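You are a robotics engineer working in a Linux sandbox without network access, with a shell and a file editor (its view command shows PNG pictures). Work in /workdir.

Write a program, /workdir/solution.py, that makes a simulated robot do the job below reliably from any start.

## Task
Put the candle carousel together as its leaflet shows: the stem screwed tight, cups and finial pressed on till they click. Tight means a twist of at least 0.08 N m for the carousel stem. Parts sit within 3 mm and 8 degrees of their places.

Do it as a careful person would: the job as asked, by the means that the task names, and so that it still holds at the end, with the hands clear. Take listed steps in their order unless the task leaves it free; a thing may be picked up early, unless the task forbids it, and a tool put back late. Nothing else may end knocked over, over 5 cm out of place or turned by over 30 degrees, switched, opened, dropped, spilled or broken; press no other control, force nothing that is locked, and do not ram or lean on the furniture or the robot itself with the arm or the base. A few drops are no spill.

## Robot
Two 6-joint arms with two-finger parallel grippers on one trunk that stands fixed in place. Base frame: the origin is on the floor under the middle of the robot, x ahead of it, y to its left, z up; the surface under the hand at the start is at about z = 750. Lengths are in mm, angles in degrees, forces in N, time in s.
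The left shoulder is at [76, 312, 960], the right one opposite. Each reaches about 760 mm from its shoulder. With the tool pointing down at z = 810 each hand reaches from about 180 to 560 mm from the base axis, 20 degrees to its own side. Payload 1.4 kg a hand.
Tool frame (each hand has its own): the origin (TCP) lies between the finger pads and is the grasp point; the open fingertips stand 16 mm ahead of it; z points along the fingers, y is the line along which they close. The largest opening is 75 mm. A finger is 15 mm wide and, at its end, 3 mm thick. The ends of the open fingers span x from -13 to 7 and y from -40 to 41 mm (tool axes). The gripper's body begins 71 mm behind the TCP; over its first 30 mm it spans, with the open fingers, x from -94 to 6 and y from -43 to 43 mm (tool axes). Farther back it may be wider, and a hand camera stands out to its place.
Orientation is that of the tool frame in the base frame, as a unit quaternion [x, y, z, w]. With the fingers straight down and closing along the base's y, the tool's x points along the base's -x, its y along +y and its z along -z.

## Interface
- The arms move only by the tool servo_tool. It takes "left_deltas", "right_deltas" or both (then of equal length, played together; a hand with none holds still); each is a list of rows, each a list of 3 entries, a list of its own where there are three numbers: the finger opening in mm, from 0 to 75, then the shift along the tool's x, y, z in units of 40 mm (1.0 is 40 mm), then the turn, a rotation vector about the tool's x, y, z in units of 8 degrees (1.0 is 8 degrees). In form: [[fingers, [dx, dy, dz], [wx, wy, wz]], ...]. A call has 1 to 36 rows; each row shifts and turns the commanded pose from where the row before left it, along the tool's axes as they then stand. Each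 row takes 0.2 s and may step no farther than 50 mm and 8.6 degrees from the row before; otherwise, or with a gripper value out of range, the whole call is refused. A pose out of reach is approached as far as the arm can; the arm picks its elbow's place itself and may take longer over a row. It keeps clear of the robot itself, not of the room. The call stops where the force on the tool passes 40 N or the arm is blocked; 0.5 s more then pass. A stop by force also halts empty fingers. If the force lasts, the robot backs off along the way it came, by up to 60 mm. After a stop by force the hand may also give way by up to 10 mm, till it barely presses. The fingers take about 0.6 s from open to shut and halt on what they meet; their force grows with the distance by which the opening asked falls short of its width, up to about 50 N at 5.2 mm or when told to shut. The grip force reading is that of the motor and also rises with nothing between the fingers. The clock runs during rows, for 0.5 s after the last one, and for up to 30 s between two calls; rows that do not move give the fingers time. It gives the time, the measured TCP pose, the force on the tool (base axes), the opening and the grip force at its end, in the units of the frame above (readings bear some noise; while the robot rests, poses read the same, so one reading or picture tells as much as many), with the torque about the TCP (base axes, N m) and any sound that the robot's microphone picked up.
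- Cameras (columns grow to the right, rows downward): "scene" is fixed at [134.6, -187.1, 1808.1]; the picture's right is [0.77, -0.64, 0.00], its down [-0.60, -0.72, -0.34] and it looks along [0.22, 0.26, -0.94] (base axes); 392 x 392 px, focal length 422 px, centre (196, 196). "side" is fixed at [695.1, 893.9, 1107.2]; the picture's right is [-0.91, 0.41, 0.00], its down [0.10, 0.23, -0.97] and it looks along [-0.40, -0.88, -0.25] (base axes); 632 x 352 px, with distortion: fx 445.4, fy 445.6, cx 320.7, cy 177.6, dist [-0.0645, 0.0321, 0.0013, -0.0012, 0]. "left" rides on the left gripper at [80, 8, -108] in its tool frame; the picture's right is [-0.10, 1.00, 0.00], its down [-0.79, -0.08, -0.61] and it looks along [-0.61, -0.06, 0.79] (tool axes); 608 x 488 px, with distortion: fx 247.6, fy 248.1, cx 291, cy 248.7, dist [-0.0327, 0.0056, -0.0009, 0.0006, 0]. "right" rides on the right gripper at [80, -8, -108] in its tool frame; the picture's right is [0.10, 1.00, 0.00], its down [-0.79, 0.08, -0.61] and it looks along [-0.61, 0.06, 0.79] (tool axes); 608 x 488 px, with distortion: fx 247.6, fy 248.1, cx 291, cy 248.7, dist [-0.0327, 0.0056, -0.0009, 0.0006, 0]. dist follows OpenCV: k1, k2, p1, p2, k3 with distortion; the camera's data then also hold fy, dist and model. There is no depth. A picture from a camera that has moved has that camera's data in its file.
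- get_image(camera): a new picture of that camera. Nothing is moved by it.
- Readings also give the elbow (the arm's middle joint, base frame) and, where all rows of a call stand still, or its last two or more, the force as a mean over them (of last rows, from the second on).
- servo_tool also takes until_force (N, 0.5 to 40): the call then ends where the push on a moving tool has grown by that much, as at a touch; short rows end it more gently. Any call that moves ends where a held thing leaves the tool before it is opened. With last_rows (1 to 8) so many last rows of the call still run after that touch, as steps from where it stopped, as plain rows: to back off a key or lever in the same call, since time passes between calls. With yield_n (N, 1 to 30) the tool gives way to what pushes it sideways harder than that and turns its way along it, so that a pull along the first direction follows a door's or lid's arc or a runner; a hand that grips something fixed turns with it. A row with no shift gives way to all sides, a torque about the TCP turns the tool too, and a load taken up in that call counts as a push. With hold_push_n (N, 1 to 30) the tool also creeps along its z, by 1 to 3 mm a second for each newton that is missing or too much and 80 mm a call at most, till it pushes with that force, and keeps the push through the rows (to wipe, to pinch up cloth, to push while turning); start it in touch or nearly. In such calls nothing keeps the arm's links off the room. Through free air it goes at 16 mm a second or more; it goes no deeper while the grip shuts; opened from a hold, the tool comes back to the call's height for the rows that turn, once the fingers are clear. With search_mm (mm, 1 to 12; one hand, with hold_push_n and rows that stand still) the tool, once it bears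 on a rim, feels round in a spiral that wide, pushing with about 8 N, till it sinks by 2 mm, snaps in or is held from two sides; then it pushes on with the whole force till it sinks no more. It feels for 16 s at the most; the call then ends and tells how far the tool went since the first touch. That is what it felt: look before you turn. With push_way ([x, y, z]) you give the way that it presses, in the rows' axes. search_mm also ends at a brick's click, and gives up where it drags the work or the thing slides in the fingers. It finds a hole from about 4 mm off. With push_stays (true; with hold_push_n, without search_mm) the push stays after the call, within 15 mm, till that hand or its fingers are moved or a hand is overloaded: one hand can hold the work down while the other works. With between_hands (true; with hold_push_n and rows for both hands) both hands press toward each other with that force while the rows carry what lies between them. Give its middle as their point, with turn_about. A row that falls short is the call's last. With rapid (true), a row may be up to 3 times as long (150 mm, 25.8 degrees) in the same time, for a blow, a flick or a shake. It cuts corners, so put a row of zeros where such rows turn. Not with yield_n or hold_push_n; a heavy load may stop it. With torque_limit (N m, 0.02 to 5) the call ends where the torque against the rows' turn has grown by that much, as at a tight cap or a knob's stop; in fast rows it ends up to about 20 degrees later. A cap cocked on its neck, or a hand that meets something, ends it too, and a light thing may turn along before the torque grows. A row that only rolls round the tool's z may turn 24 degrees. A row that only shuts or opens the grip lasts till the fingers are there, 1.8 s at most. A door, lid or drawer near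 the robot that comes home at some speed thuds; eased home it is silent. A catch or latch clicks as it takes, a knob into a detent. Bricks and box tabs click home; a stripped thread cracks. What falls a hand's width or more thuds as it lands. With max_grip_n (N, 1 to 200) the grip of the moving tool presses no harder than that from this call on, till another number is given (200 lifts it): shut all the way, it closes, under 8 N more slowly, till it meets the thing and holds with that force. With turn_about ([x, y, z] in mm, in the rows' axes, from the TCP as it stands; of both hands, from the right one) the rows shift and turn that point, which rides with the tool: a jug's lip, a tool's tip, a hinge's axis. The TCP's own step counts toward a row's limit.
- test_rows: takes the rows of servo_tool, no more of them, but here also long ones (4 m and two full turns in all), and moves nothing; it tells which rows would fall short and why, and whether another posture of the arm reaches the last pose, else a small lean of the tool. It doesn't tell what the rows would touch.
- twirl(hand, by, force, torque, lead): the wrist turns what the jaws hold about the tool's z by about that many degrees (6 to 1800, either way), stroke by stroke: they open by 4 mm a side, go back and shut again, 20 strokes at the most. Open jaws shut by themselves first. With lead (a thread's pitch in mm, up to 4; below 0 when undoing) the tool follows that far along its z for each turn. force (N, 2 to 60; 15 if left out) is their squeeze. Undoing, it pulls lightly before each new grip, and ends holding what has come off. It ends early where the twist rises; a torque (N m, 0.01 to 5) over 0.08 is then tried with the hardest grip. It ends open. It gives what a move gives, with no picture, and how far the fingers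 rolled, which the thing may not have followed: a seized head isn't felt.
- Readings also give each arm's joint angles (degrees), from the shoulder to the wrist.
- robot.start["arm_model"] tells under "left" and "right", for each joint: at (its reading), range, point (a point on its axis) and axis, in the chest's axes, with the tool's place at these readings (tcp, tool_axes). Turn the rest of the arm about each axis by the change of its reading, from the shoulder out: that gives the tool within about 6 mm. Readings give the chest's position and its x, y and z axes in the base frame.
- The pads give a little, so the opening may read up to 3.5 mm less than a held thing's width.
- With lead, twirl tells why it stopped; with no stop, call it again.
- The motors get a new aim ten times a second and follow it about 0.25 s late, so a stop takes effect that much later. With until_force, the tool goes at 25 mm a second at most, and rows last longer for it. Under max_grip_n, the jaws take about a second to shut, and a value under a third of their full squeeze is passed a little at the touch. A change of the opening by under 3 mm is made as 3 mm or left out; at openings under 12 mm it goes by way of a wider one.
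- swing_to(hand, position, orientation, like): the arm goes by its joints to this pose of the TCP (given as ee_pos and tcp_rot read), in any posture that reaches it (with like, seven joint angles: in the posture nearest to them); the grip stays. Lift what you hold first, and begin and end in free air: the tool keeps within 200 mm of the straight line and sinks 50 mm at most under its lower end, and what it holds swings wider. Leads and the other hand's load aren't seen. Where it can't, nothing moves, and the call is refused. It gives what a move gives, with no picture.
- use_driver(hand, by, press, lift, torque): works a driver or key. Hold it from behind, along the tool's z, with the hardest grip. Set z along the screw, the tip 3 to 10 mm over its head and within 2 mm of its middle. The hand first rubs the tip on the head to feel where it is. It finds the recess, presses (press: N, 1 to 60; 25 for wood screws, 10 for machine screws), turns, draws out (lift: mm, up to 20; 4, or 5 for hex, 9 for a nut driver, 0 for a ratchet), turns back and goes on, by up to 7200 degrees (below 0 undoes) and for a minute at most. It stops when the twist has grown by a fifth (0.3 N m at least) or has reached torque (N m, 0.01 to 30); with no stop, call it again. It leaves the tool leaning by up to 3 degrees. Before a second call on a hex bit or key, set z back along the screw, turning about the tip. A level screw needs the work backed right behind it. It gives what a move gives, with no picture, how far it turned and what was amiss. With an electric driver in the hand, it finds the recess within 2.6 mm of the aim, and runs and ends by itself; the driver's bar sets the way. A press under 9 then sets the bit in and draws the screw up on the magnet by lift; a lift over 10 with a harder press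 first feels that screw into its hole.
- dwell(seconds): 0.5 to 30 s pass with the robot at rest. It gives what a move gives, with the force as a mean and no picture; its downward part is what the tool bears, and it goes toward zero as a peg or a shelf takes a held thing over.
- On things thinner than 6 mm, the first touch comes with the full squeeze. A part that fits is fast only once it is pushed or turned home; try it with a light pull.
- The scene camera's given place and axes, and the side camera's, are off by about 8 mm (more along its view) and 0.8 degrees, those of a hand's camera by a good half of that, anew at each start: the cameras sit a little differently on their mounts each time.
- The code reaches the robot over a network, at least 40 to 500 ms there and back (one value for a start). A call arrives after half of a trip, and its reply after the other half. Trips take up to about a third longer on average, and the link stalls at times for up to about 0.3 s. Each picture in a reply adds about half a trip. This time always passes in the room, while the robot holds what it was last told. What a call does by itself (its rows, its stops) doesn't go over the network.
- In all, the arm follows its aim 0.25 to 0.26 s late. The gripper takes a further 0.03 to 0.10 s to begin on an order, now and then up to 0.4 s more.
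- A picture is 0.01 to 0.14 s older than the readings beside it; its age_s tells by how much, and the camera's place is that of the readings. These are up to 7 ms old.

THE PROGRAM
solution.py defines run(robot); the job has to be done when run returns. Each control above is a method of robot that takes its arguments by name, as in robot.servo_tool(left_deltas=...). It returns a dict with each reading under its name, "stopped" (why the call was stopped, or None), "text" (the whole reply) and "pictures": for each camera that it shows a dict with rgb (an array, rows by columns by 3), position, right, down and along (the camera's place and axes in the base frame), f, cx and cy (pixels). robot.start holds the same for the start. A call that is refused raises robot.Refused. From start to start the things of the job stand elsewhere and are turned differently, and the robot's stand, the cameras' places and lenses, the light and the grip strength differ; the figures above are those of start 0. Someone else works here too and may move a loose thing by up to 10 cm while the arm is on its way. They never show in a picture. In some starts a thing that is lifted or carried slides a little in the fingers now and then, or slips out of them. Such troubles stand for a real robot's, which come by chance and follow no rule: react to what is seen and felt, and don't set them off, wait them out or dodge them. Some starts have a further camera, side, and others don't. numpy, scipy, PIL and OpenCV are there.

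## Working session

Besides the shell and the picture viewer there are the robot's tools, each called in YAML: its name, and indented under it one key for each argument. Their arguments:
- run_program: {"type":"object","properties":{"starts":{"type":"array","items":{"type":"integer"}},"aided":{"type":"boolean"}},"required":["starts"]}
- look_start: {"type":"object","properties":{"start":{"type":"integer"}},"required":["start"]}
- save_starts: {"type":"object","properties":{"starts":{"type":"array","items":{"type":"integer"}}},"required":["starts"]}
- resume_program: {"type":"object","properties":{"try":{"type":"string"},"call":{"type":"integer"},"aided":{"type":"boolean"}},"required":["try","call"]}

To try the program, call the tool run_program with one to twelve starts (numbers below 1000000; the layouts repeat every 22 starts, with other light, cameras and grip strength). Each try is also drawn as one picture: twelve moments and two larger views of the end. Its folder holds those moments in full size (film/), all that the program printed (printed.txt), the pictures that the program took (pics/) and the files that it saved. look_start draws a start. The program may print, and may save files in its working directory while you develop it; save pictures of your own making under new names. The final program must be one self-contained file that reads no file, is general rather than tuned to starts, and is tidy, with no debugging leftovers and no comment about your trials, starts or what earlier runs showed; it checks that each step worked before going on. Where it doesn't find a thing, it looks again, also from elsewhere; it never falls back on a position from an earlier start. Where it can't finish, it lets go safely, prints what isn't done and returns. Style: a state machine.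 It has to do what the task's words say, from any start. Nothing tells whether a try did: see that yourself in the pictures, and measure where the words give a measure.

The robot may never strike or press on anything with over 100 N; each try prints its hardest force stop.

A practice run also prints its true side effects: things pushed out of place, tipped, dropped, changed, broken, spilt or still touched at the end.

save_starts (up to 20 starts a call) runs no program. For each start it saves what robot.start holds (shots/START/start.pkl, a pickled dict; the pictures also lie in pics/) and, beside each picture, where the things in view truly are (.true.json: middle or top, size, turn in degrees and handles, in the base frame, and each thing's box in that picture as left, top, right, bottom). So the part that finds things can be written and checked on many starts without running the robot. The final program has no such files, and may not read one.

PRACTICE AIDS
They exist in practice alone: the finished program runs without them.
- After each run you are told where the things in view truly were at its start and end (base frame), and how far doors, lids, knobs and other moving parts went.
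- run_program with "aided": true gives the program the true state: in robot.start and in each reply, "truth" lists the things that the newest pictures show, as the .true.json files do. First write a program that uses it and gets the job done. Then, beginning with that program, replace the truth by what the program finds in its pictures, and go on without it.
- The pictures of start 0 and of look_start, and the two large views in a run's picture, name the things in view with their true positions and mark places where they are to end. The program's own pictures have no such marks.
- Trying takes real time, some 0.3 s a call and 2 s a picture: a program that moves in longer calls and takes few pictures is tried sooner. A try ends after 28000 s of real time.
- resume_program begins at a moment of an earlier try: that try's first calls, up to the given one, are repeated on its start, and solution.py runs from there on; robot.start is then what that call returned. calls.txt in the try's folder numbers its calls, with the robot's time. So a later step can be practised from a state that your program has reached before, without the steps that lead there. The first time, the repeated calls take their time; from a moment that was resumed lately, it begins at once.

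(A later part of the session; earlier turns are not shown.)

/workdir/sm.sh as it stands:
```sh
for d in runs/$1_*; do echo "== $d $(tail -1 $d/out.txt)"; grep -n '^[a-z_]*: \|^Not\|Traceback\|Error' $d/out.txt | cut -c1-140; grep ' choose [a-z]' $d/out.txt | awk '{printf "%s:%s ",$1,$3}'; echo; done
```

run_program:
  starts: [100,81,67,68]
  aided: true

```text
start 100: the program ran to its end; ended at 1075 s after 516 calls; force stops 0; side effects: cc tree0 is still touched; picture: runs/037_start100/film.png
truly, at the start (base frame, mm): carousel plinth middle [553.0, -59.0, 766.0], turned -90.0 degrees; carousel candle middle [472.0, 225.0, 798.0], turned 90.0 degrees; carousel candle middle [562.0, 225.0, 798.0], turned 90.0 degrees; carousel candle middle [472.0, 275.0, 798.0], turned 90.0 degrees; carousel candle middle [562.0, 275.0, 798.0], turned 90.0 degrees; wooden fir tree middle [383.0, -210.0, 763.0], turned -86.0 degrees; wooden fir tree middle [396.0, -314.0, 763.0], turned -81.0 degrees; vane wheel middle [542.0, -243.0, 776.0], turned 2.0 degrees; candle cup middle [504.0, 61.0, 765.0], turned 173.0 degrees; candle cup middle [563.0, 117.0, 780.0], turned -95.0 degrees; candle cup middle [451.0, 182.0, 780.0], turned -51.0 degrees; candle cup middle [557.0, 170.0, 780.0], turned 90.0 degrees; carousel stem middle [477.0, -375.0, 836.0], turned -90.0 degrees; finial middle [603.0, -337.0, 758.0], turned -148.0 degrees; trimmings board middle [517.0, -295.0, 762.0], turned -180.0 degrees; blue gym shorts middle [420.0, 648.0, 785.0], its own corners (two of the hem, then the upper outer ends) [[451.0, 691.0, 755.0], [353.0, 671.0, 755.0], [354.0, 709.0, 774.0], [430.0, 758.0, 756.0]], the middle of its top edge [334.0, 646.0, 807.0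], 21% lying open
truly, at the end (base frame, mm): carousel plinth middle [553.0, -59.0, 766.0], turned -92.0 degrees; carousel candle middle [472.0, 225.0, 798.0], turned 90.0 degrees; carousel candle middle [562.0, 225.0, 798.0], turned 90.0 degrees; carousel candle middle [472.0, 275.0, 798.0], turned 90.0 degrees; carousel candle middle [562.0, 275.0, 798.0], turned 90.0 degrees; wooden fir tree middle [560.0, 14.0, 827.0], turned 12.0 degrees; wooden fir tree middle [396.0, -314.0, 763.0], turned -81.0 degrees; vane wheel middle [542.0, -243.0, 776.0], turned 2.0 degrees; candle cup middle [504.0, -105.0, 784.0], turned -14.0 degrees; candle cup middle [603.0, -12.0, 784.0], turned -144.0 degrees; candle cup middle [599.0, -108.0, 784.0], turned -74.0 degrees; candle cup middle [507.0, -9.0, 784.0], turned 68.0 degrees; carousel stem middle [553.0, -59.0, 841.0], turned -34.0 degrees; finial middle [603.0, -337.0, 758.0], turned -148.0 degrees; candle board middle [517.0, 195.0, 767.0], turned 0.0 degrees; trimmings board middle [517.0, -295.0, 762.0], turned 180.0 degrees

start 81: the program ran to its end; ended at 2442 s after 987 calls; force stops 0; side effects: none; picture: runs/037_start81/film.png
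truly, at the start (base frame, mm): carousel plinth middle [490.0, -50.0, 766.0], turned -90.0 degrees; carousel candle middle [472.0, 225.0, 798.0], turned 90.0 degrees; carousel candle middle [562.0, 225.0, 798.0], turned 90.0 degrees; carousel candle middle [472.0, 275.0, 798.0], turned 90.0 degrees; carousel candle middle [562.0, 275.0, 798.0], turned 90.0 degrees; wooden fir tree middle [654.0, -298.0, 763.0], turned 95.0 degrees; wooden fir tree middle [477.0, -325.0, 795.0], turned -90.0 degrees; vane wheel middle [517.0, -245.0, 776.0], turned -90.0 degrees; candle cup middle [493.0, 105.0, 780.0], turned -120.0 degrees; candle cup middle [557.0, 110.0, 780.0], turned 90.0 degrees; candle cup middle [477.0, 170.0, 780.0], turned 90.0 degrees; candle cup middle [557.0, 170.0, 780.0], turned 90.0 degrees; carousel stem middle [477.0, -375.0, 836.0], turned -90.0 degrees; finial middle [614.0, -288.0, 758.0], turned 35.0 degrees; blue gym shorts middle [420.0, 648.0, 785.0], its own corners (two of the hem, then the upper outer ends) [[451.0, 691.0, 755.0], [353.0, 671.0, 755.0], [354.0, 709.0, 774.0], [430.0, 758.0, 756.0]], the middle of its top edge [334.0, 646.0, 807.0], 21% lying open; shallow washing basket middle [410.0, 640.0, 772.0], turned 0.0 degrees
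truly, at the end (base frame, mm): carousel plinth middle [488.0, -51.0, 766.0], turned -93.0 degrees; carousel candle middle [535.0, -101.0, 815.0], turned 89.0 degrees; carousel candle middle [443.0, -1.0, 815.0], turned 57.0 degrees; carousel candle middle [539.0, -6.0, 815.0], turned 34.0 degrees; carousel candle middle [439.0, -97.0, 815.0], turned 44.0 degrees; wooden fir tree middle [486.0, -121.0, 799.0], turned -34.0 degrees; wooden fir tree middle [492.0, 18.0, 799.0], turned -94.0 degrees; vane wheel middle [517.0, -245.0, 776.0], turned -90.0 degrees; candle cup middle [534.0, -101.0, 784.0], turned -117.0 degrees; candle cup middle [438.0, -97.0, 784.0], turned 57.0 degrees; candle cup middle [443.0, -1.0, 784.0], turned -92.0 degrees; candle cup middle [539.0, -5.0, 784.0], turned 59.0 degrees; carousel stem middle [488.0, -51.0, 841.0], turned 6.0 degrees; finial middle [607.0, -292.0, 758.0], turned 31.0 degrees; trimmings board middle [517.0, -295.0, 762.0], turned 180.0 degrees; blue gym shorts middle [420.0, 648.0, 785.0], its own corners (two of the hem, then the upper outer ends) [[451.0, 691.0, 755.0], [353.0, 671.0, 755.0], [354.0, 709.0, 774.0], [430.0, 758.0, 756.0]], the middle of its top edge [334.0, 646.0, 807.0], 21% lying open

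start 67: the program ran to its end; ended at 2770 s after 1024 calls; force stops 0; side effects: none; picture: runs/037_start67/film.png
truly, at the start (base frame, mm): carousel plinth middle [496.0, 41.0, 766.0], turned -88.0 degrees; carousel candle middle [422.0, 325.0, 798.0], turned 90.0 degrees; carousel candle middle [512.0, 325.0, 798.0], turned 90.0 degrees; carousel candle middle [422.0, 375.0, 798.0], turned 90.0 degrees; carousel candle middle [512.0, 375.0, 798.0], turned 90.0 degrees; wooden fir tree middle [480.0, -269.0, 795.0], turned 127.0 degrees; wooden fir tree middle [427.0, -225.0, 795.0], turned -90.0 degrees; vane wheel middle [467.0, -145.0, 776.0], turned -90.0 degrees; candle cup middle [453.0, 192.0, 780.0], turned 163.0 degrees; candle cup middle [401.0, 240.0, 780.0], turned -173.0 degrees; candle cup middle [450.0, 286.0, 780.0], turned 174.0 degrees; candle cup middle [507.0, 270.0, 780.0], turned 90.0 degrees; carousel stem middle [427.0, -275.0, 836.0], turned -90.0 degrees; finial middle [374.0, -253.0, 758.0], turned 138.0 degrees; candle board middle [467.0, 295.0, 767.0], turned 0.0 degrees; blue gym shorts middle [370.0, 748.0, 785.0], its own corners (two of the hem, then the upper outer ends) [[401.0, 791.0, 755.0], [303.0, 771.0, 755.0], [304.0, 809.0, 774.0], [380.0, 858.0, 756.0]], the middle of its top edge [284.0, 746.0, 807.0], 21% lying open
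truly, at the end (base frame, mm): carousel plinth middle [492.0, 41.0, 766.0], turned -94.0 degrees; carousel candle middle [441.0, -3.0, 815.0], turned 36.0 degrees; carousel candle middle [448.0, 92.0, 815.0], turned 57.0 degrees; carousel candle middle [537.0, -10.0, 815.0], turned 35.0 degrees; carousel candle middle [543.0, 85.0, 815.0], turned 26.0 degrees; wooden fir tree middle [488.0, -29.0, 799.0], turned 174.0 degrees; wooden fir tree middle [497.0, 110.0, 799.0], turned -84.0 degrees; vane wheel middle [467.0, -145.0, 776.0], turned -90.0 degrees; candle cup middle [537.0, -11.0, 784.0], turned 160.0 degrees; candle cup middle [448.0, 92.0, 784.0], turned -108.0 degrees; candle cup middle [441.0, -4.0, 784.0], turned 160.0 degrees; candle cup middle [543.0, 85.0, 784.0], turned -83.0 degrees; carousel stem middle [492.0, 41.0, 841.0], turned -12.0 degrees; finial middle [374.0, -253.0, 758.0], turned 138.0 degrees; trimmings board middle [467.0, -195.0, 762.0], turned 180.0 degrees; candle carousel leaflet middle [760.0, 50.0, 883.0], turned -90.0 degrees

start 68: the program ran to its end; ended at 2891 s after 1072 calls; force stops 0; side effects: none; picture: runs/037_start68/film.png
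truly, at the start (base frame, mm): carousel plinth middle [484.0, 50.0, 766.0], turned -90.0 degrees; carousel candle middle [422.0, 325.0, 798.0], turned 90.0 degrees; carousel candle middle [512.0, 325.0, 798.0], turned 90.0 degrees; carousel candle middle [422.0, 375.0, 798.0], turned 90.0 degrees; carousel candle middle [512.0, 375.0, 798.0], turned 90.0 degrees; wooden fir tree middle [507.0, -275.0, 795.0], turned -90.0 degrees; wooden fir tree middle [427.0, -225.0, 795.0], turned -90.0 degrees; vane wheel middle [467.0, -145.0, 776.0], turned -90.0 degrees; candle cup middle [429.0, 161.0, 765.0], turned 57.0 degrees; candle cup middle [492.0, 191.0, 780.0], turned 171.0 degrees; candle cup middle [427.0, 270.0, 780.0], turned 90.0 degrees; candle cup middle [507.0, 270.0, 780.0], turned 90.0 degrees; carousel stem middle [427.0, -275.0, 836.0], turned -90.0 degrees; finial middle [371.0, -253.0, 758.0], turned 169.0 degrees; trimmings board middle [467.0, -195.0, 762.0], turned -180.0 degrees; candle board middle [467.0, 295.0, 767.0], turned 0.0 degrees
truly, at the end (base frame, mm): carousel plinth middle [481.0, 49.0, 766.0], turned -95.0 degrees; carousel candle middle [429.0, 6.0, 815.0], turned -74.0 degrees; carousel candle middle [437.0, 100.0, 815.0], turned 77.0 degrees; carousel candle middle [532.0, 93.0, 815.0], turned 46.0 degrees; carousel candle middle [525.0, -2.0, 815.0], turned 17.0 degrees; wooden fir tree middle [475.0, -21.0, 799.0], turned -53.0 degrees; wooden fir tree middle [486.0, 118.0, 799.0], turned -84.0 degrees; vane wheel middle [481.0, 49.0, 891.0], turned 34.0 degrees; candle cup middle [429.0, 5.0, 784.0], turned 123.0 degrees; candle cup middle [524.0, -3.0, 784.0], turned 176.0 degrees; candle cup middle [532.0, 93.0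, 784.0], turned -116.0 degrees; candle cup middle [437.0, 101.0, 784.0], turned -82.0 degrees; carousel stem middle [481.0, 49.0, 841.0], turned -2.0 degrees; finial middle [371.0, -253.0, 758.0], turned 169.0 degrees; trimmings board middle [467.0, -195.0, 762.0], turned -180.0 degrees; candle board middle [467.0, 295.0, 767.0], turned 0.0 degrees
```

```bash
cd /workdir; sh sm.sh 037 2>&1 | cut -c1-220 | head -150; ls runs | tail -8
```

```text
== runs/037_start100 end cpu 120.46544423
184:watch: stopped in row 14 (left hand): the arm was blocked (arm near the other arm); the commanded pose is now the measured one
188:watch: the right arm fell short
190:recover: the left arm fell short
192:recover: the left arm fell short
194:recover: the left arm fell short
196:recover: the left arm fell short
198:recover: the left arm fell short
200:recover: the left arm fell short
202:recover: the left arm fell short
204:recover: the left arm fell short
206:recover: the left arm fell short
32:choose 32:stem 319:choose 319:cup 348:choose 348:cup 379:choose 379:cup 427:choose 427:cup 458:choose 458:tree 
== runs/037_start67 end cpu 495.82812601
32:choose 32:stem 332:choose 332:cup 368:choose 368:cup 416:choose 416:cup 447:choose 447:cup 485:choose 485:tree 521:choose 521:tree 566:choose 566:candle 604:choose 604:candle 637:choose 637:candle 674:choose 674:candl
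== runs/037_start68 end cpu 559.0037859
343:grasp: the fingers have missed the vane wheel
404:aim: the plinth is not where it was
406:relocate: no free way for the right arm
410:aim: the plinth is not where it was
415:aim: the plinth is not where it was
417:relocate: no free way for the right arm
428:enter: the plinth is not where it was
430:relocate: no free way for the right arm
438:sight: no place to look from
32:choose 32:stem 307:choose 307:cup 339:choose 339:cup 373:choose 373:cup 405:choose 405:cup 442:choose 442:tree 481:choose 481:tree 514:choose 514:candle 553:choose 553:candle 585:choose 585:candle 619:choose 619:candl
== runs/037_start81 end cpu 421.096935033
334:survey: the boards are not seen
376:survey: the left hand does not see the plinth
409:Not done: vane wheel, finial
32:choose 32:stem 298:choose 298:cup 358:choose 358:cup 401:choose 401:cup 433:choose 433:cup 502:choose 502:tree 540:choose 540:tree 572:choose 572:tree 580:choose 580:tree 620:choose 620:candle 656:choose 656:candle 69
036_start64
036_start65
036_start73
036_start81
037_start100
037_start67
037_start68
037_start81
```

```bash
cd /workdir; cat x13.py; cat aid.py; wc -l src/*.py; cat mk.sh sm.sh
```

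```text
STOP=lambda job,state:job.robot.n>1500 or job.tries['search']>25 or job.tries['recover']>10
class Resurvey(Job):
    done=False
    def choose(self):
        if not self.done and len(self.scene.fitted)==(7 if self.robot.start['left_ee_pos'][0]*10%2<1 else 11):
            self.done=True; note(self,'DROP resurvey'); return 'survey'
        return Job.choose(self)
def experiment(robot):
    try: Resurvey(robot).run()
    except SystemExit: pass
    print('end cpu',time.process_time())
KIND={'carousel candle':CANDLES,'carousel stem':STEMS,'candle cup':CUPS,'wooden fir tree':TREES,'vane wheel':WHEELS,'finial':FINIALS}
def desc(m):
    if m is None: return 'NONE'
    f=lambda T:'%d/%d'%(bearing(T[:3,2]) if abs(T[2,2])<.999 else 0,angle_between(T[:3,2],-Z))
    return '%s c%.0f l%d a%d %s>%s'%(m.arm.side[0],m.cost,angle_between(m.hold.held[:3,2],-Z)*np.sign(m.hold.held[0,2]),m.hold.point[2],f(m.pick),f(m.place))
def vlog(views): return [({k:w for k,w in v.picture.items() if k!='rgb'},v.camera,[(h.side,h.width,m) for h,m in v.hands]) for v in views]
def note(job,*a,views=None,part=None,survey=None):
    r=job.robot; tr=''
    if survey is not None: LOG.append(dict(views=vlog(survey),plinth=job.scene.plinth,truth=r.start.get('truth'),marks=dict(job.calibration.marks),sheet=job.scene.sheet,loose=[(t.kind.name,t.pose) for t in job.scene.loose]))
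    if views is not None:
        K=[k for k in KIND.values() if k.name==a[1]][0] if a[0]=='check' else job.thing.kind
        LOG.append((r.n,a[0],vlog(views),K.name,part,job.scene.plinth,[(t.kind.name,t.pose) for t in job.scene.fitted]))
        T=[t for t in r.truth or [] if KIND.get(t['name']) is K]; P=[t for t in r.truth or [] if 'plinth' in t['name']]
        if T:
            t=min(T,key=lambda t:length(t['centre']-apply(part,K.middle))); tr='T %s %d %d'%([int(c) for c in t['centre']],t['yaw'],t['tilt'])
        if P: tr+=' P %s %d'%([int(c) for c in P[0]['centre'][:2]],P[0]['yaw'])
    print(r.n,*a,tr)
class Saver(pickle.Pickler):
    def persistent_id(s,o):
        if isinstance(o,Spy): return 'robot'
        if isinstance(o,type) and o.__module__==Job.__module__: return ('class',o.__name__)
        if isinstance(o,Kind): return o.name
        if isinstance(o,Step): return LEAFLET.index(o)
        if isinstance(o,np.ndarray) and o.size>100000: return 'big'
        if isinstance(o,Hand): return ('hand',o.side,o.width)
def mark(job,state):
    import io
    if state in ('choose','carry','search','recover','watch','review','press'):
        f=io.BytesIO(); Saver(f).dump({**job.__dict__,'views':[]}); LOG.append(dict(n=job.robot.n,state=state,job=f.getvalue()))
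    if state not in ('turn','regrip','enter','aim'): print(job.robot.n,'>',state,'cpu %d'%time.process_time())
    if STOP(job,state): raise SystemExit
def revive(blob,robot):
    import io
    class L(pickle.Unpickler):
        def persistent_load(s,p):
            if p=='robot': return robot
            if p=='big': return np.zeros((488,608,3),np.uint8)
            if isinstance(p,int): return LEAFLET[p]
            if isinstance(p,tuple): return globals()[p[1]] if p[0]=='class' else Hand(p[1],p[2])
            return [k for k in KIND.values() if k.name==p][0]
    job=Job.__new__(Job); job.__dict__=L(io.BytesIO(blob)).load()
    if job.arm.laden is not None: job.arm.laden=Hand(job.arm.side,job.arm.width,apply(job.held,job.thing.kind.points))
    return job
def experiment(robot):
    try: Job(robot).run()
    except SystemExit: pass
    print('end cpu',time.process_time())
STOP=lambda job,state:False
   101 src/a_geom.py
   246 src/b_shapes.py
   241 src/c_vision.py
   359 src/d_arm.py
    58 src/e_calib.py
   235 src/f_scene.py
   122 src/fz_find.py
   207 src/g_plan.py
   696 src/h_job.py
  2265 total
cat $(ls src/*.py | LC_ALL=C sort) > core.py
if [ -n "$1" ]; then cat core.py harness.py $@ > solution.py; fi
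for d in runs/$1_*; do echo "== $d $(tail -1 $d/out.txt)"; grep -n '^[a-z_]*: \|^Not\|Traceback\|Error' $d/out.txt | cut -c1-140; grep ' choose [a-z]' $d/out.txt | awk '{printf "%s:%s ",$1,$3}'; echo; done
```

```bash
cd /workdir; cat src/h_job.py
```

```text
# ---------------------------------------------------------------- the job

class Step:
    """One part to fit: its seat on the plinth, the height over it where it enters, and how it goes home."""

    def __init__(self, kind, seat, entry, finish):
        self.kind, self.seat, self.entry, self.finish = kind, seat, entry, finish


LEAFLET = ([Step(STEMS, ORIGIN, 8.0, 'turn')]
           + [Step(CUPS, place, 5.3, 'press') for place in STUD_PLACES]
           + [Step(TREES, place, 11.5, 'sink') for place in DOWEL_PLACES]
           + [Step(CANDLES, place + 12.5 * Z, 14.5, 'sink') for place in STUD_PLACES]
           + [Step(WHEELS, 111 * Z, 29.5, 'sink'), Step(FINIALS, 132 * Z, 7.5, 'press')])
STROKE, THREAD = 60, 1440
FAINT, SURE = 0.35, 0.44


def along(azimuth, dip):
    """Rates lines of sight by how near they run to one direction."""
    way = heading(azimuth) * np.cos(np.radians(dip)) - Z * np.sin(np.radians(dip))
    return lambda sights: 25 * (1 - sights @ way)


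def steep(sights):
    return 8 * (1 + sights[:, 2])


class Skills:
    """What the job knows, and the ways to move and to look that its states share."""

    def __init__(self, robot):
        self.robot, self.arms = robot, [Arm(robot, 'left'), Arm(robot, 'right')]
        self.arms[0].partner, self.arms[1].partner = self.arms[::-1]
        self.calibration = Calibration(self.arms)
        self.scene = Scene(self.calibration)
        self.planner = Planner(self.scene)
        self.step = self.thing = self.move = self.site = self.held = self.target = self.turned = None
        self.arm, self.hint, self.views, self.watched = self.arms[0], np.array([500.0, 0, BOARD_Z]), [], False
        self.tries, self.sought = collections.Counter(), collections.Counter()
        self.doubted, self.twists, self.misses = [], [], []

    @property
    def todo(self):
        done = [thing.step for thing in self.scene.fitted]
        return [step for step in LEAFLET if step not in done]

    @property
    def missing(self):
        """How many parts of each kind are needed and not known."""
        needed = collections.Counter(step.kind for step in self.todo)
        return needed - collections.Counter(thing.kind for thing in self.scene.loose)

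    @property
    def stuck(self):
        """Whether no part is known for the next step."""
        return bool(self.todo) and all(thing.kind is not self.todo[0].kind for thing in self.scene.loose)

    @property
    def holding(self):
        """Whether the fingers stand as far apart as the part that they should have."""
        if self.arm.laden is None:
            return False
        hold = self.move.hold
        return (2.5 if hold.crude else self.thing.kind.width - 5) < self.arm.width < hold.opening - 9

    @property
    def seat(self):
        """Where the present step's part belongs."""
        finish = self.step.finish
        return Site(self.scene.plinth @ pose(self.step.seat), self.step.entry + 16, STROKE * (finish == 'turn'),
                    30 * (finish == 'press'), True)

    def travel(self, arm, goal):
        way = self.planner.way(arm, goal)
        if way is None:
            raise Trouble('no free way for the ' + arm.side + ' arm')
        arm.steer(way)

    def park(self, arm):
        goal = pose([300, arm.sign * 400, 990], tool_axes(0, 10))
        if length(arm.tool[:3, 3] - goal[:3, 3]) > 40:
            self.travel(arm, goal)

    def lift(self, by):
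        """Raises the working hand: straight up, or by the shoulder where that is out of reach."""
        arm = self.arm
        way = np.array(arm.line(arm.tool, shifted(arm.tool, by * Z), 8))
        arm.steer(way if arm.chain.margin(way).min() > -2 else [arm.raised(arm.links, arm.measured[2, 3] + by)])

    def peer(self, arm, points, taste, **options):
        """Takes the arm to where it sees the points well, if there is such a place."""
        way = self.planner.vantage(arm, points, taste, **options)
        if way is not None:
            arm.opening = 75.0
            arm.steer(way)
        return way is not None

    def scan(self, arm, spot, radius, lines):
        """Views of a patch of the table along lines of sight: (turn from the arm's own direction, dip)."""
        ahead = bearing(spot - arm.chain.origins[0])
        return [arm.look() for azimuth, dip in lines if self.peer(arm, ring(spot, radius), along(ahead + azimuth, dip))]

    def anchor(self, view, marks=BOARDS + ('plinth',)):
        """Learns where the view was taken from, by the landmarks that it shows well."""
        view.camera = view.arm.errors.camera(view.links)
        for mark in marks:
            at, members = self.calibration.marks[mark], self.scene.features if mark == 'plinth' else [(BOARD, pose())]
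            if length(at[:3, 3] - view.camera[:3, 3]) < 450 and view.shows(ring(at[:3, 3], 70)).mean() > 0.7:
                others = [(shape, self.scene.plinth @ local) for shape, local in self.scene.assembly]
                others = self.scene.fixtures[2:3] + [placed for thing in self.scene.loose for placed in thing.shapes] + others * (mark != 'plinth')
                fit = Fit([view], members, at, [5, 5, 4, 0.8, 0.8, 1.5], others=others)
                note(self, 'anchor', mark, round(fit.match, 2), twist_between(at, fit.pose).round(1))
                if fit.match > 0.55:
                    self.calibration.loosen(mark, 0.5, 0.3)
                    self.calibration.see(view, mark, fit)

    def gather(self, views, places):
        """Looks in some views for the parts that are missing, first on the seats that they were put on."""
        for thing in [thing for thing in self.doubted if thing.step in self.todo and self.seated(thing, views) > 0.4]:
            self.scene.fitted.append(thing)
        for kind, count in sorted(self.missing.items(), key=lambda item: -item[0].shape.height - 3 * item[0].reach):
            for thing in Finder(self.scene, views, places).find(kind, count):
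                note(self, 'found', kind.name, round(thing.merit, 2), thing.middle.round(), round(thing.tilt))

    def refresh(self, things, views):
        """Fits known parts anew in those views that show them well, and forgets the ones that are gone."""
        for thing in things:
            others, points = self.scene.screens(thing), apply(thing.pose, thing.kind.points[::8])
            good = [view for view in views if length(thing.middle - view.camera[:3, 3]) < 300
                    and (view.shows(points) & view.reaches(points, others)).mean() > 0.7]
            if good:
                fit = thing.kind.fit(good, thing.pose, others, 4, True)
                note(self, ' sight', thing.kind.name, round(fit.merit, 2), twist_between(thing.pose, fit.pose).round(1))
                if fit.merit > 0.45:
                    thing.pose = self.scene.grounded(thing.kind, fit.pose)
                elif fit.merit < 0.2:
                    self.scene.loose.remove(thing)

    def seated(self, thing, views):
        """How clearly the views show a part on its seat, from 0 to 1; nan if they don't show the seat."""
        at, kind = self.scene.plinth @ thing.pose, thing.kind
        others = [(shape, self.scene.plinth @ local) for shape, local in self.scene.assembly if local is not thing.pose]
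        fit = Fit(views, kind.members, at, [1.5, 1.5, 3, 3, 3, 8 if kind is WHEELS else 0.01], others=others)
        off = twist_between(at, fit.pose)
        note(self, 'check', kind.name, round(fit.merit, 2), len(fit.hits), off.round(1), views=views, part=fit.pose)
        if len(fit.hits) < 20:
            return np.nan
        thing.pose = thing.pose @ pose(axes=turn(Z * off[5]))
        return fit.merit * (fit.merit < 0.4 or length(off[:2]) < 4 and off[2] < 5 and length(off[3:5]) < 9)

    def check(self, thing, views):
        """Takes a part off the list of the fitted ones if the views show that it isn't on its seat."""
        if self.seated(thing, views) < 0.18:
            self.scene.fitted.remove(thing)
            self.doubted.append(thing)
            self.hint = apply(self.scene.plinth, thing.pose[:3, 3] * [1, 1, 0])

    def register(self, arm, others=(), yaws=(0,)):
        """A new view, and the pose of the plinth as its camera sees it; the view's match tells how well."""
        view, fit = arm.look(), None
        for yaw in yaws:
            start = self.scene.plinth @ pose(axes=turn(Z * yaw))
            trial = Fit([view], self.scene.features, start, [4, 4, 4, 0.7, 0.7, 2], others=others)
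            fit = trial if fit is None or trial.match > fit.match else fit
            if fit.match > 0.65:
                break
        view.match, view.plinth = fit.match, inverse(view.camera) @ fit.pose
        view.moved = twist_between(self.scene.plinth, fit.pose)
        if fit.match > SURE:
            self.calibration.see(view, 'plinth', fit)
        return view

    def registered(self, others=()):
        """New views of the working hand and of the watching one, their cameras placed by the plinth."""
        views = [self.register(arm, others) for arm in [self.arm.partner] * self.watched + [self.arm]][::-1]
        if max(view.match for view in views) <= SURE:
            raise Astray('the plinth is not where it was')
        for view in views:
            view.camera = self.scene.plinth @ inverse(view.plinth) if view.match > FAINT else view.arm.errors.camera(view.links)
        return [view for view in views if view.match > FAINT or view.arm is self.arm]

    def centred(self, held):
        """The pose in the fingers nearest to this one that has the part's axis midway between the pads."""
        gripped = apply(inverse(held), self.move.hold.point) * Z
        axes = swing(held[:3, 2], held[:3, 2] * [1, 0, 1]) @ held[:3, :3]
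        return pose(apply(held, gripped) * [1, 0, 1] - axes @ gripped, axes)

    def see_held(self, views):
        """Sees how the part now sits in the fingers, where it may have slid, and returns its pose."""
        kind, tool, point, others = self.thing.kind, views[0].tool, self.move.hold.point, self.scene.shapes()

        def fit_from(angle, play):
            at = tool @ pose(point, turn(Y * angle)) @ pose(-point) @ self.centred(self.held)
            axes = np.c_[np.cross(tool[:3, 1], at[:3, 2]), tool[:3, 1], at[:3, 2]]
            at = Fit(views, kind.members, at, [play, 0.5, play, 0.7, play, play if kind is WHEELS else 0.01], axes, others).pose
            return kind.clarity(views, at, others), at

        clarity, at = fit_from(0, 2.5)
        if clarity < 0.55:
            slides = [fit_from(angle, 5) for angle in range(-36, 37, 12)]
            clarity, at = max([(clarity, at)] + slides, key=lambda fit: fit[0] - 0.05 * (fit[1] is not at)
                              - 0.002 * angle_between(fit[1][:3, 2], at[:3, 2]))
        self.merit = clarity
        if clarity < 0.22 or not self.holding:
            raise Trouble('the ' + kind.name + ' is not seen in the fingers')
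        self.held = inverse(tool) @ at
        self.arm.laden = Hand(self.arm.side, self.arm.width, apply(self.held, kind.points))
        return at

    def gauge(self, tag=''):
        """Sees how far the held part's foot is from its seat."""
        views = self.registered(Thing(self.thing.kind, self.arm.tool @ self.held).shapes)
        at = self.see_held(views)
        miss = at[:3, 3] - self.seat.pose[:3, 3]
        self.target = apply(self.arm.tool, self.held[:3, 3]) - miss
        note(self, tag, 'm', np.array([v.match for v in views] + [self.merit]), 'miss', miss, 'lean', at[:2, 2] * 57, 'own', views[0].moved[:3].round(1), views=views, part=at)
        return miss

    def aligned(self, tool, foot, axis=Z):
        """The pose of the tool nearest to this one that has the held part's foot there and its axis that way."""
        axes = swing(tool[:3, :3] @ self.held[:3, 2], axis) @ tool[:3, :3]
        return pose(foot - axes @ self.held[:3, 3], axes)

    def slid(self):
        """Whether the part sits so differently in the fingers that the move has to be planned anew."""
        planned = self.move.hold.held
        return angle_between(planned[:3, 2], self.held[:3, 2]) > 8 or length(planned[:3, 3] - self.held[:3, 3]) > 6

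    def close(self, at):
        """Grips the part, which was seen at a pose."""
        arm, kind, crude = self.arm, self.thing.kind, self.move.hold.crude
        arm.grip(0, max_grip_n=12 if crude else kind.squeeze)
        self.held = inverse(arm.tool) @ at if crude else self.centred(inverse(arm.tool) @ at)
        arm.laden, arm.clicked = Hand(arm.side, arm.width, apply(self.held, kind.points)), False
        if not self.holding:
            arm.laden = None
            raise Trouble('the fingers have missed the ' + kind.name)

    def let_go(self, wider=0):
        self.arm.weight = 0
        self.arm.relax()
        self.arm.laden = None
        self.arm.grip(self.move.hold.opening + wider)


class Job(Skills):
    """The state machine: each state is a method that returns the name of the next one."""

    def run(self):
        state = 'survey'
        while state:
            try:
                if state != 'give_up' and self.exhausted(state):
                    state = 'give_up'
                mark(self, state)
                state = getattr(self, state)()
            except (Trouble, self.robot.Refused) as trouble:
                print(state + ':', trouble)
                state = None if state == 'give_up' else 'relocate' if isinstance(trouble, Astray) and state != 'relocate' else 'recover'
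        if self.todo:
            print('Not done:', ', '.join(step.kind.name for step in self.todo))

    def exhausted(self, state):
        """Counts the visits to a state, and tells whether they are too many."""
        limits = {'survey': 3, 'recover': 45, 'choose': 90, 'carry': 90, 'search': 30, 'relocate': 8, 'review': 4,
                  'reconsider': 8}
        self.tries[state] += 1
        return self.tries[state] > limits.get(state, 150)

    # ---- finding the parts

    def survey(self):
        """Looks over the table from above, and finds the plinth, the boards, the leaflet and the parts."""
        scene, calibration, views = self.scene, self.calibration, []
        for arm in self.arms:
            self.park(arm)
        scene.floor, scene.loose, located = BOARD_Z + 149, [], False
        for arm in self.arms:
            own, fits = [], 0
            for line in ((0, 70), (-40, 50), (45, 50), (0, 55), (25, 65), (-25, 65), (0, 85)):
                if fits < 3:
                    own += self.scan(arm, scene.plinth[:3, 3] if located else np.array([500.0, 30, PLINTH_Z]), 70, [line])
                    fit = own and find_carousel(own[-1], scene)
                    note(self, 'survey', arm.side, fit and round(fit.match, 2))
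                    if fit:
                        if not located:
                            calibration.place('plinth', fit.pose, PLINTH_Z)
                        calibration.see(own[-1], 'plinth', fit)
< truncated lines 290-388 >
...cene.loose if other is not thing and length(other.middle - self.hint) < 130], [view])
        if thing not in scene.loose or self.missing - self.sought:
            return 'search'
        holds = thing.pinches if self.move.hold.crude else thing.kind.holds
        move, self.views = Router(scene, [arm], thing).move(Site(thing.pose), self.site, holds), [view]
        self.move = move or self.move
        return 'grasp' if move else 'choose'

    def grasp(self):
        """Comes over the part, sees it once more, goes down, grips it and lifts it."""
        arm, thing, kind, point = self.arm, self.thing, self.thing.kind, self.move.hold.point
        arm.opening = self.move.hold.opening
        self.travel(arm, shifted(self.move.pick, 38 * Z))
        view = arm.look()
        self.anchor(view)
        fit = kind.fit([view], thing.pose, self.scene.screens(thing), 3.5, True)
        note(self, ' above', round(fit.merit, 2), twist_between(thing.pose, fit.pose).round(1), views=[view], part=fit.pose)
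        if len(fit.hits) < 15:
            fit.pose = thing.pose
        elif fit.merit < 0.2:
            self.scene.loose.remove(thing)
            self.lift(30)
            return 'search'
        fit = kind.fit(self.views + [view], fit.pose, self.scene.screens(thing))
        tools = self.move.hold.tools(fit.pose, np.arange(0, 360, 1))
        pick, thing.pose = tools[np.argmax((tools[:, :3, :3] * self.move.pick[:3, :3]).sum(axis=(1, 2)))], fit.pose
        arm.slide(arm.over(pick, 16), step=8)
        miss = arm.settle(point, apply(pick, point), 1.4)
        under = self.scene.above_ground(apply(self.move.pick, arm.hand.points)).min()
        if thing.tilt > 30 and under < 4:
            arm.lower(point, max(under, 0) + 3, free=False)
        self.close(thing.pose)
        note(self, 'grip', round(miss, 1), arm.width, arm.reply[arm.side + '_gripper_force'])
        self.scene.loose.remove(thing)
        arm.weight, self.scene.slack = kind.weight, 0.0
        self.lift(32)
        return 'carry'

    def carry(self):
        """Brings the held part over its site; if that cannot be done, over a free place on the table."""
        arm, thing, planned = self.arm, self.thing, self.move.hold
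        router, hold = Router(self.scene, [arm], thing), Hold(self.held, planned.point, planned.opening, 0, planned.crude)
        sites = [self.seat if self.site.aimed else self.site] * (self.tries['entry'] < 8)
        sites += [site for rise in (0, 10, 25) for tilt in thing.kind.rests for site in router.stages(tilt, rise)]
        for site in sites:
            place = router.stance(arm, hold, site)[1]
            if place is not None:
                break
        else:
            raise Trouble('no place to put the ' + thing.kind.name)
        self.site, self.move = site, self.move._replace(hold=hold, place=place)
        entry = self.step.entry * site.aimed
        self.park(arm.partner)
        self.travel(arm, arm.over(shifted(place, entry * Z), 16))
        return 'watch' if site.aimed else 'lay'

    def lay(self):
        """Puts the part down on the table, to take it again in a better way."""
        arm, thing, at = self.arm, self.thing, self.site.pose
        if not self.move.hold.crude:
            self.see_held([arm.look()])
            if self.slid():
                return 'carry'
        point, place = self.move.hold.point, self.aligned(self.move.place, at[:3, 3], at[:3, 2])
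        arm.slide(arm.over(place, 8), step=8)
        for _ in range(12):
            before = arm.tool[2, 3]
            arm.lower(point, 4, free=False)
            if before - arm.tool[2, 3] < 1.2 and arm.tool[2, 3] < place[2, 3] + 4:
                break
        note(self, 'laid', round(getattr(self, 'merit', 0), 2), twist_between(at, arm.tool @ self.held).round(1))
        self.let_go()
        tilt = thing.kind.rest(angle_between(at[:3, 2], Z))
        thing.pose = thing.kind.resting(apply(arm.tool @ self.held, thing.kind.middle), TABLE_Z, tilt, bearing(at[:3, 2]))
        self.scene.loose.append(thing)
        self.lift(40)
        return 'choose'

    # ---- fitting it

    def watch(self):
        """Has the other hand look at the seat from across the working hand's line of sight."""
        arm, step, site = self.arm, self.step, self.site
        seat = site.pose[:3, 3]
        postures = [arm.errors.joints(spun(self.move.place, seat, -angle, rise))
                    for angle, rise in ((0, step.entry + 6), (0, 0), (site.sweep / 2, 0), (site.sweep, 0))]
        own = unit(seat + step.entry * Z - arm.errors.camera(postures[0])[:3, 3])
        tried = unit(seat - arm.partner.camera[:3, 3]) * bool(self.tries['entry'])
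        across = lambda sights: 10 * (sights @ own) ** 2 + 10 * (sights[:, 2] + 0.45) ** 2 + 8 * ramp(sights @ tried, 0.9, 1)
        points = ring(seat, step.kind.width / 2 + 3, (step.entry - 3, step.entry + 15))
        self.watched = self.peer(arm.partner, points, across, partner_postures=postures + [arm.links])
        self.calibration.loosen('plinth', 1, 0.7)
        return 'aim'

    def aim(self):
        """Brings the part upright and right over its seat."""
        arm, entry = self.arm, self.step.entry
        for _ in range(5):
            miss = self.gauge('hover')
            if self.slid() or self.tries['entry'] >= 8:
                self.tries['entry'] += 1
                return 'carry'
            goal = self.aligned(self.move.place, self.target + entry * Z)
            off = twist_between(arm.tool @ self.held, arm.over(goal, np.clip(miss[2] - entry, 6, 16)) @ self.held)
            if length(off[:3]) < 8 and length(off[3:5]) < 2.5 and miss[2] > entry + 2.5:
                break
            arm.slide(arm.over(goal, 11), step=5)
        return 'enter'

    def enter(self):
        """Lowers the part onto its pin or into its socket, and rubs it in."""
        arm, step, point = self.arm, self.step, self.held[:3, 3]
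        bet, self.tries['entry'] = self.bet(), self.tries['entry'] + 1
        goal = self.target + bet + step.entry * Z
        above = lambda: apply(arm.tool, point)[2] - goal[2]
        error = arm.trim(point, goal, 0.4)
        if above() > 9:
            arm.lower(point, above() - 6)
            error = arm.trim(point, goal, 0.4)
        note(self, 'trim', round(error, 2), apply(arm.tool, point) - self.target)
        for _ in range(4):
            if above() > 1.8:
                arm.lower(point, above() + 3, free=False)
        miss = bet
        for down, rub in ((4, 1.5), (6, 3)):
            arm.push(self.held[:3, 3], down, rub * (0.5 if step.kind is STEMS else 1), rub / 2 * unit((bet - miss) * [1, 1, 0]))
            miss = self.gauge('landed')
            if arm.clicked or miss[2] < step.entry - 1.8 and length(miss[:2]) < 3.5:
                return step.finish
            if length((bet - miss)[:2]) > 1.8:
                break
        return self.back_off(miss)

    def back_off(self, miss):
        """Lifts a part that has not gone in, to aim it anew."""
        self.misses.append(miss)
        self.arm.relax()
        self.lift(self.step.entry - miss[2] + 11)
        return 'aim' if len(self.misses) % 3 else 'watch'

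    def bet(self):
        """The likeliest true place of the seat beside the seen one, after the landings that did not go in."""
        spots = box(*[np.arange(-3, 3.1, 0.5)] * 2, [0])
        chances = np.exp(-(spots ** 2).sum(axis=1) / 5)
        for miss in self.misses:
            chances *= 1 - 0.6 * np.exp(-((spots - miss)[:, :2] ** 2).sum(axis=1) / 1.2)
        return spots[chances.argmax()]

    def sink(self):
        """Lowers a part that fits loosely all the way."""
        arm = self.arm
        for rub in (0, 1, 2):
            arm.slide(self.aligned(arm.tool, self.target - 3 * Z), step=3, free=False)
            arm.push(self.held[:3, 3], 3, rub)
            miss = self.gauge('sunk')
            if length(miss[:2]) > 4:
                break
            if miss[2] < 2 + rub:
                return 'release'
        return self.back_off(miss)

    def press(self):
        """Presses harder and harder till the part clicks."""
        arm, point = self.arm, self.held[:3, 3]
        for force in (13, 17, 21, 25, 29):
            if arm.clicked or apply(arm.tool, point)[2] < self.target[2] - 6:
                break
            arm.push(point, force, 1.5 * (force > 24), then=2)
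            note(self, 'press', force, apply(arm.tool, point) - self.target, arm.reply['stopped'], arm.reply.get('heard'))
        if not arm.clicked:
            raise Trouble('the ' + self.step.kind.name + ' does not click')
        return 'release'

    def turn(self):
        """One stroke of the screwing, in short steps once the thread is nearly used up."""
        arm, self.turned = self.arm, self.turned or 0
        arm.weight, part = -4, STROKE if self.turned < THREAD - 2 * STROKE else STROKE // 5
        for _ in range(STROKE // part):
            start, foot = arm.tool, apply(arm.tool, self.held[:3, 3])
            reply = arm.steer([arm.errors.joints(spun(start, foot, -angle)) for angle in range(4, part + 1, 4)], stride=12, free=False)
            self.turned += part
            self.calibration.loosen('plinth', 3, 8)
            view = self.register(arm.partner if self.watched else arm, Thing(STEMS, arm.tool @ self.held).shapes, range(0, -part - 1, -5))
            self.twists.append((reply[arm.side + '_ft_torque'][2], bearing(self.scene.plinth[:3, 0])))
            note(self, 'turned', self.turned, round(view.match, 2), np.array(self.twists[-1]), views=[view], part=arm.tool @ self.held)
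            if self.tight() and self.gauge('tight')[2] < 1.5:
                return 'release'
        if self.turned > 2 * THREAD:
            self.turned = None
            raise Trouble('the stem does not take the thread')
        self.let_go(6)
        begin = self.begin()
        arm.steer([arm.errors.joints(spun(begin, self.scene.plinth[:3, 3], -angle, 1)) for angle in range(STROKE - 6, -1, -6)], stride=20)
        return 'regrip'

    def tight(self):
        """Whether the stem resists with well over the twist that is asked for, or takes the plinth along."""
        torques, yaws = np.transpose(self.twists)
        twists, yaws = torques - np.median(torques[:20]), np.unwrap(yaws, period=360)
        if self.turned <= THREAD - 2 * STROKE:
            return yaws[-2:][0] - yaws[-1] > 8
        along = yaws[-7] - yaws[-1]
        return along > (2 if twists[-3:].mean() > 0.12 else 10) or twists[-5:].mean() > 0.2 or self.turned > 1.5 * THREAD

    def begin(self):
        """The tool's pose at the beginning of a stroke."""
        foot = self.scene.plinth[:3, 3] + 4 * max(1 - self.turned / THREAD, 0) * Z
        return shifted(self.move.place, foot - self.site.pose[:3, 3])

    def regrip(self):
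        """Takes hold of the stem again for the next stroke."""
        arm, hold = self.arm, self.move.hold
        stem = Thing(STEMS, pose(4 * max(1 - self.turned / THREAD, 0) * Z))
        self.scene.fitted.append(stem)
        try:
            if length(self.begin()[:3, 3] - arm.tool[:3, 3]) > 12:
                arm.opening = STEMS.opening + 6
                self.travel(arm, arm.over(self.begin(), 6))
            self.calibration.loosen('plinth', 0.7, 0.5)
            view = self.register(arm)
        finally:
            self.scene.fitted.remove(stem)
        if view.match < FAINT:
            self.turned = None
            raise Trouble('the stem is not on the plinth')
        at = view.camera @ view.plinth @ stem.pose
        arm.settle(hold.point, apply(at, apply(inverse(hold.held), hold.point) * Z), 1.3)
        self.close(at)
        return 'turn'

    def release(self):
        """Lets go of the fitted part and draws the hand away."""
        arm, kind = self.arm, self.step.kind
        at = inverse(self.scene.plinth) @ arm.tool @ self.held
        self.scene.fitted.append(Thing(kind, pose(self.step.seat, swing(at[:3, 2], Z) @ at[:3, :3]), self.step))
        self.turned = None
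        self.let_go()
        self.lift(35)
        return 'inspect' if self.step.finish == 'sink' else 'choose'

    def inspect(self):
        """Sees whether the part has stayed on its seat."""
        self.check(self.scene.fitted[-1], self.registered())
        return 'search'

    # ---- ending

    def review(self):
        """Looks the finished carousel over from both sides, and takes the hands away."""
        views = []
        for arm in self.arms:
            self.park(arm.partner)
            if self.peer(arm, ring(self.scene.plinth[:3, 3], 75, (20, 140)), along(-arm.sign * 45, 35)):
                view = self.register(arm)
                views += [view] * (view.match > SURE)
        for thing in [thing for thing in self.scene.fitted if views and thing.kind in (TREES, CANDLES)]:
            self.check(thing, views)
        for arm in self.arms:
            self.park(arm)
        return 'search' if self.todo else None

    def recover(self):
        """Takes the strain off the arms, and goes on by what the hand now has."""
        arm, self.scene.floor = self.arm, TABLE_Z
        arm.weight = 0
        for each in self.arms:
            each.relax()
        if self.scene.sheet is None:
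            return 'survey'
        if self.holding and arm.clicked:
            return 'release'
        if self.move:
            self.move.hold.cost += 4
        if arm.laden is not None and self.turned is None and self.thing.kind is STEMS and 2.5 < arm.width < 6:
            return 'catch'
        if self.holding and self.turned is None:
            self.tries['entry'] += 2
            arm.weight = self.thing.kind.weight
            self.lift(25 * (arm.tool[2, 3] < 960))
            return 'carry'
        if arm.laden is not None:
            self.hint = arm.tool[:3, 3] * [1, 1, 0] + BOARD_Z * Z
        arm.laden = None
        arm.grip(max(arm.width, self.move.hold.opening if self.move else 0))
        self.lift(40 * (arm.tool[2, 3] < 960))
        return 'search' if self.turned is None else 'regrip'

    def catch(self):
        """The stem has slid through the fingers, which now have its needle: it is to be put down with care."""
        hold, self.tries['entry'] = self.move.hold, 8
        self.held = self.held @ pose((apply(inverse(self.held), hold.point)[2] - 128) * Z)
        self.move = self.move._replace(hold=Hold(self.held, hold.point, hold.opening, 0, True))
        self.arm.laden, self.arm.weight = Hand(self.arm.side, self.arm.width, apply(self.held, STEMS.points)), STEMS.weight
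        self.lift(30)
        return 'carry'

    def give_up(self):
        """Puts down what the hand has, and takes the hands away."""
        if self.holding and self.turned is None:
            self.tries['entry'] = 8
            self.carry()
            self.lay()
        if self.arm.laden is not None:
            self.let_go()
            self.lift(40)
        for arm in self.arms:
            self.park(arm)
```

```bash
cd /workdir; sed -n 165,210p runs/037_start100/out.txt | cut -c1-250
```

```text
442 > watch cpu 107
445 hover m [0.83 0.53 0.46] miss [ 3.6   0.5  17.07] lean [-0.59 -1.32] own [-1.3  2.3  0.8] T [507, -104, 801] -13 2 P [553, -59] -92
449 trim 0.36 [ 2.45  1.03 12.34] 
453 landed m [0.85 0.57 0.49] miss [-0.28 -0.93  0.8 ] lean [ 0.64 -0.45] own [-0.7 -0.5 -1. ] T [503, -106, 785] -13 1 P [553, -59] -92
453 > press cpu 112
454 press 13 [ 0.31 -0.81  0.78] None None 
455 press 17 [ 0.25 -0.21 -0.41] None snap 
455 > release cpu 112
458 > choose cpu 112
458 choose tree [ 399. -224.  763.] 90 l c36 l-59 a13 -14/31>15/59 seat 36 
458 > sight cpu 113
462 anchor trimmings board 0.54 [ 3.4 -7.2  1.9 -0.   0.2 -0.4] 
462  target tree 0.6 [-5.4 -6.   2.5 -0.   0.4 -2.1] T [383, -210, 763] -86 90 P [553, -59] -92
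462  sight tree 0.31 [-5.3 -1.1 -0.4 -0.1  0.6  9.8] 
462 > grasp cpu 113
464  above 0.78 [-2.7 -0.2 -0.8  0.   0.1  0.9] T [383, -210, 763] -86 90 P [553, -59] -92
469 grip 2.2 25.0 26.1 
470 > carry cpu 114
472 > watch cpu 114
watch: stopped in row 14 (left hand): the arm was blocked (arm near the other arm); the commanded pose is now the measured one
473 > recover cpu 117
476 > carry cpu 117
478 > watch cpu 118
watch: the right arm fell short
480 > recover cpu 120
recover: the left arm fell short
484 > recover cpu 120
recover: the left arm fell short
488 > recover cpu 120
recover: the left arm fell short
492 > recover cpu 120
recover: the left arm fell short
496 > recover cpu 120
recover: the left arm fell short
500 > recover cpu 120
recover: the left arm fell short
504 > recover cpu 120
recover: the left arm fell short
508 > recover cpu 120
recover: the left arm fell short
512 > recover cpu 120
recover: the left arm fell short
516 > recover cpu 120
end cpu 120.46544423
```

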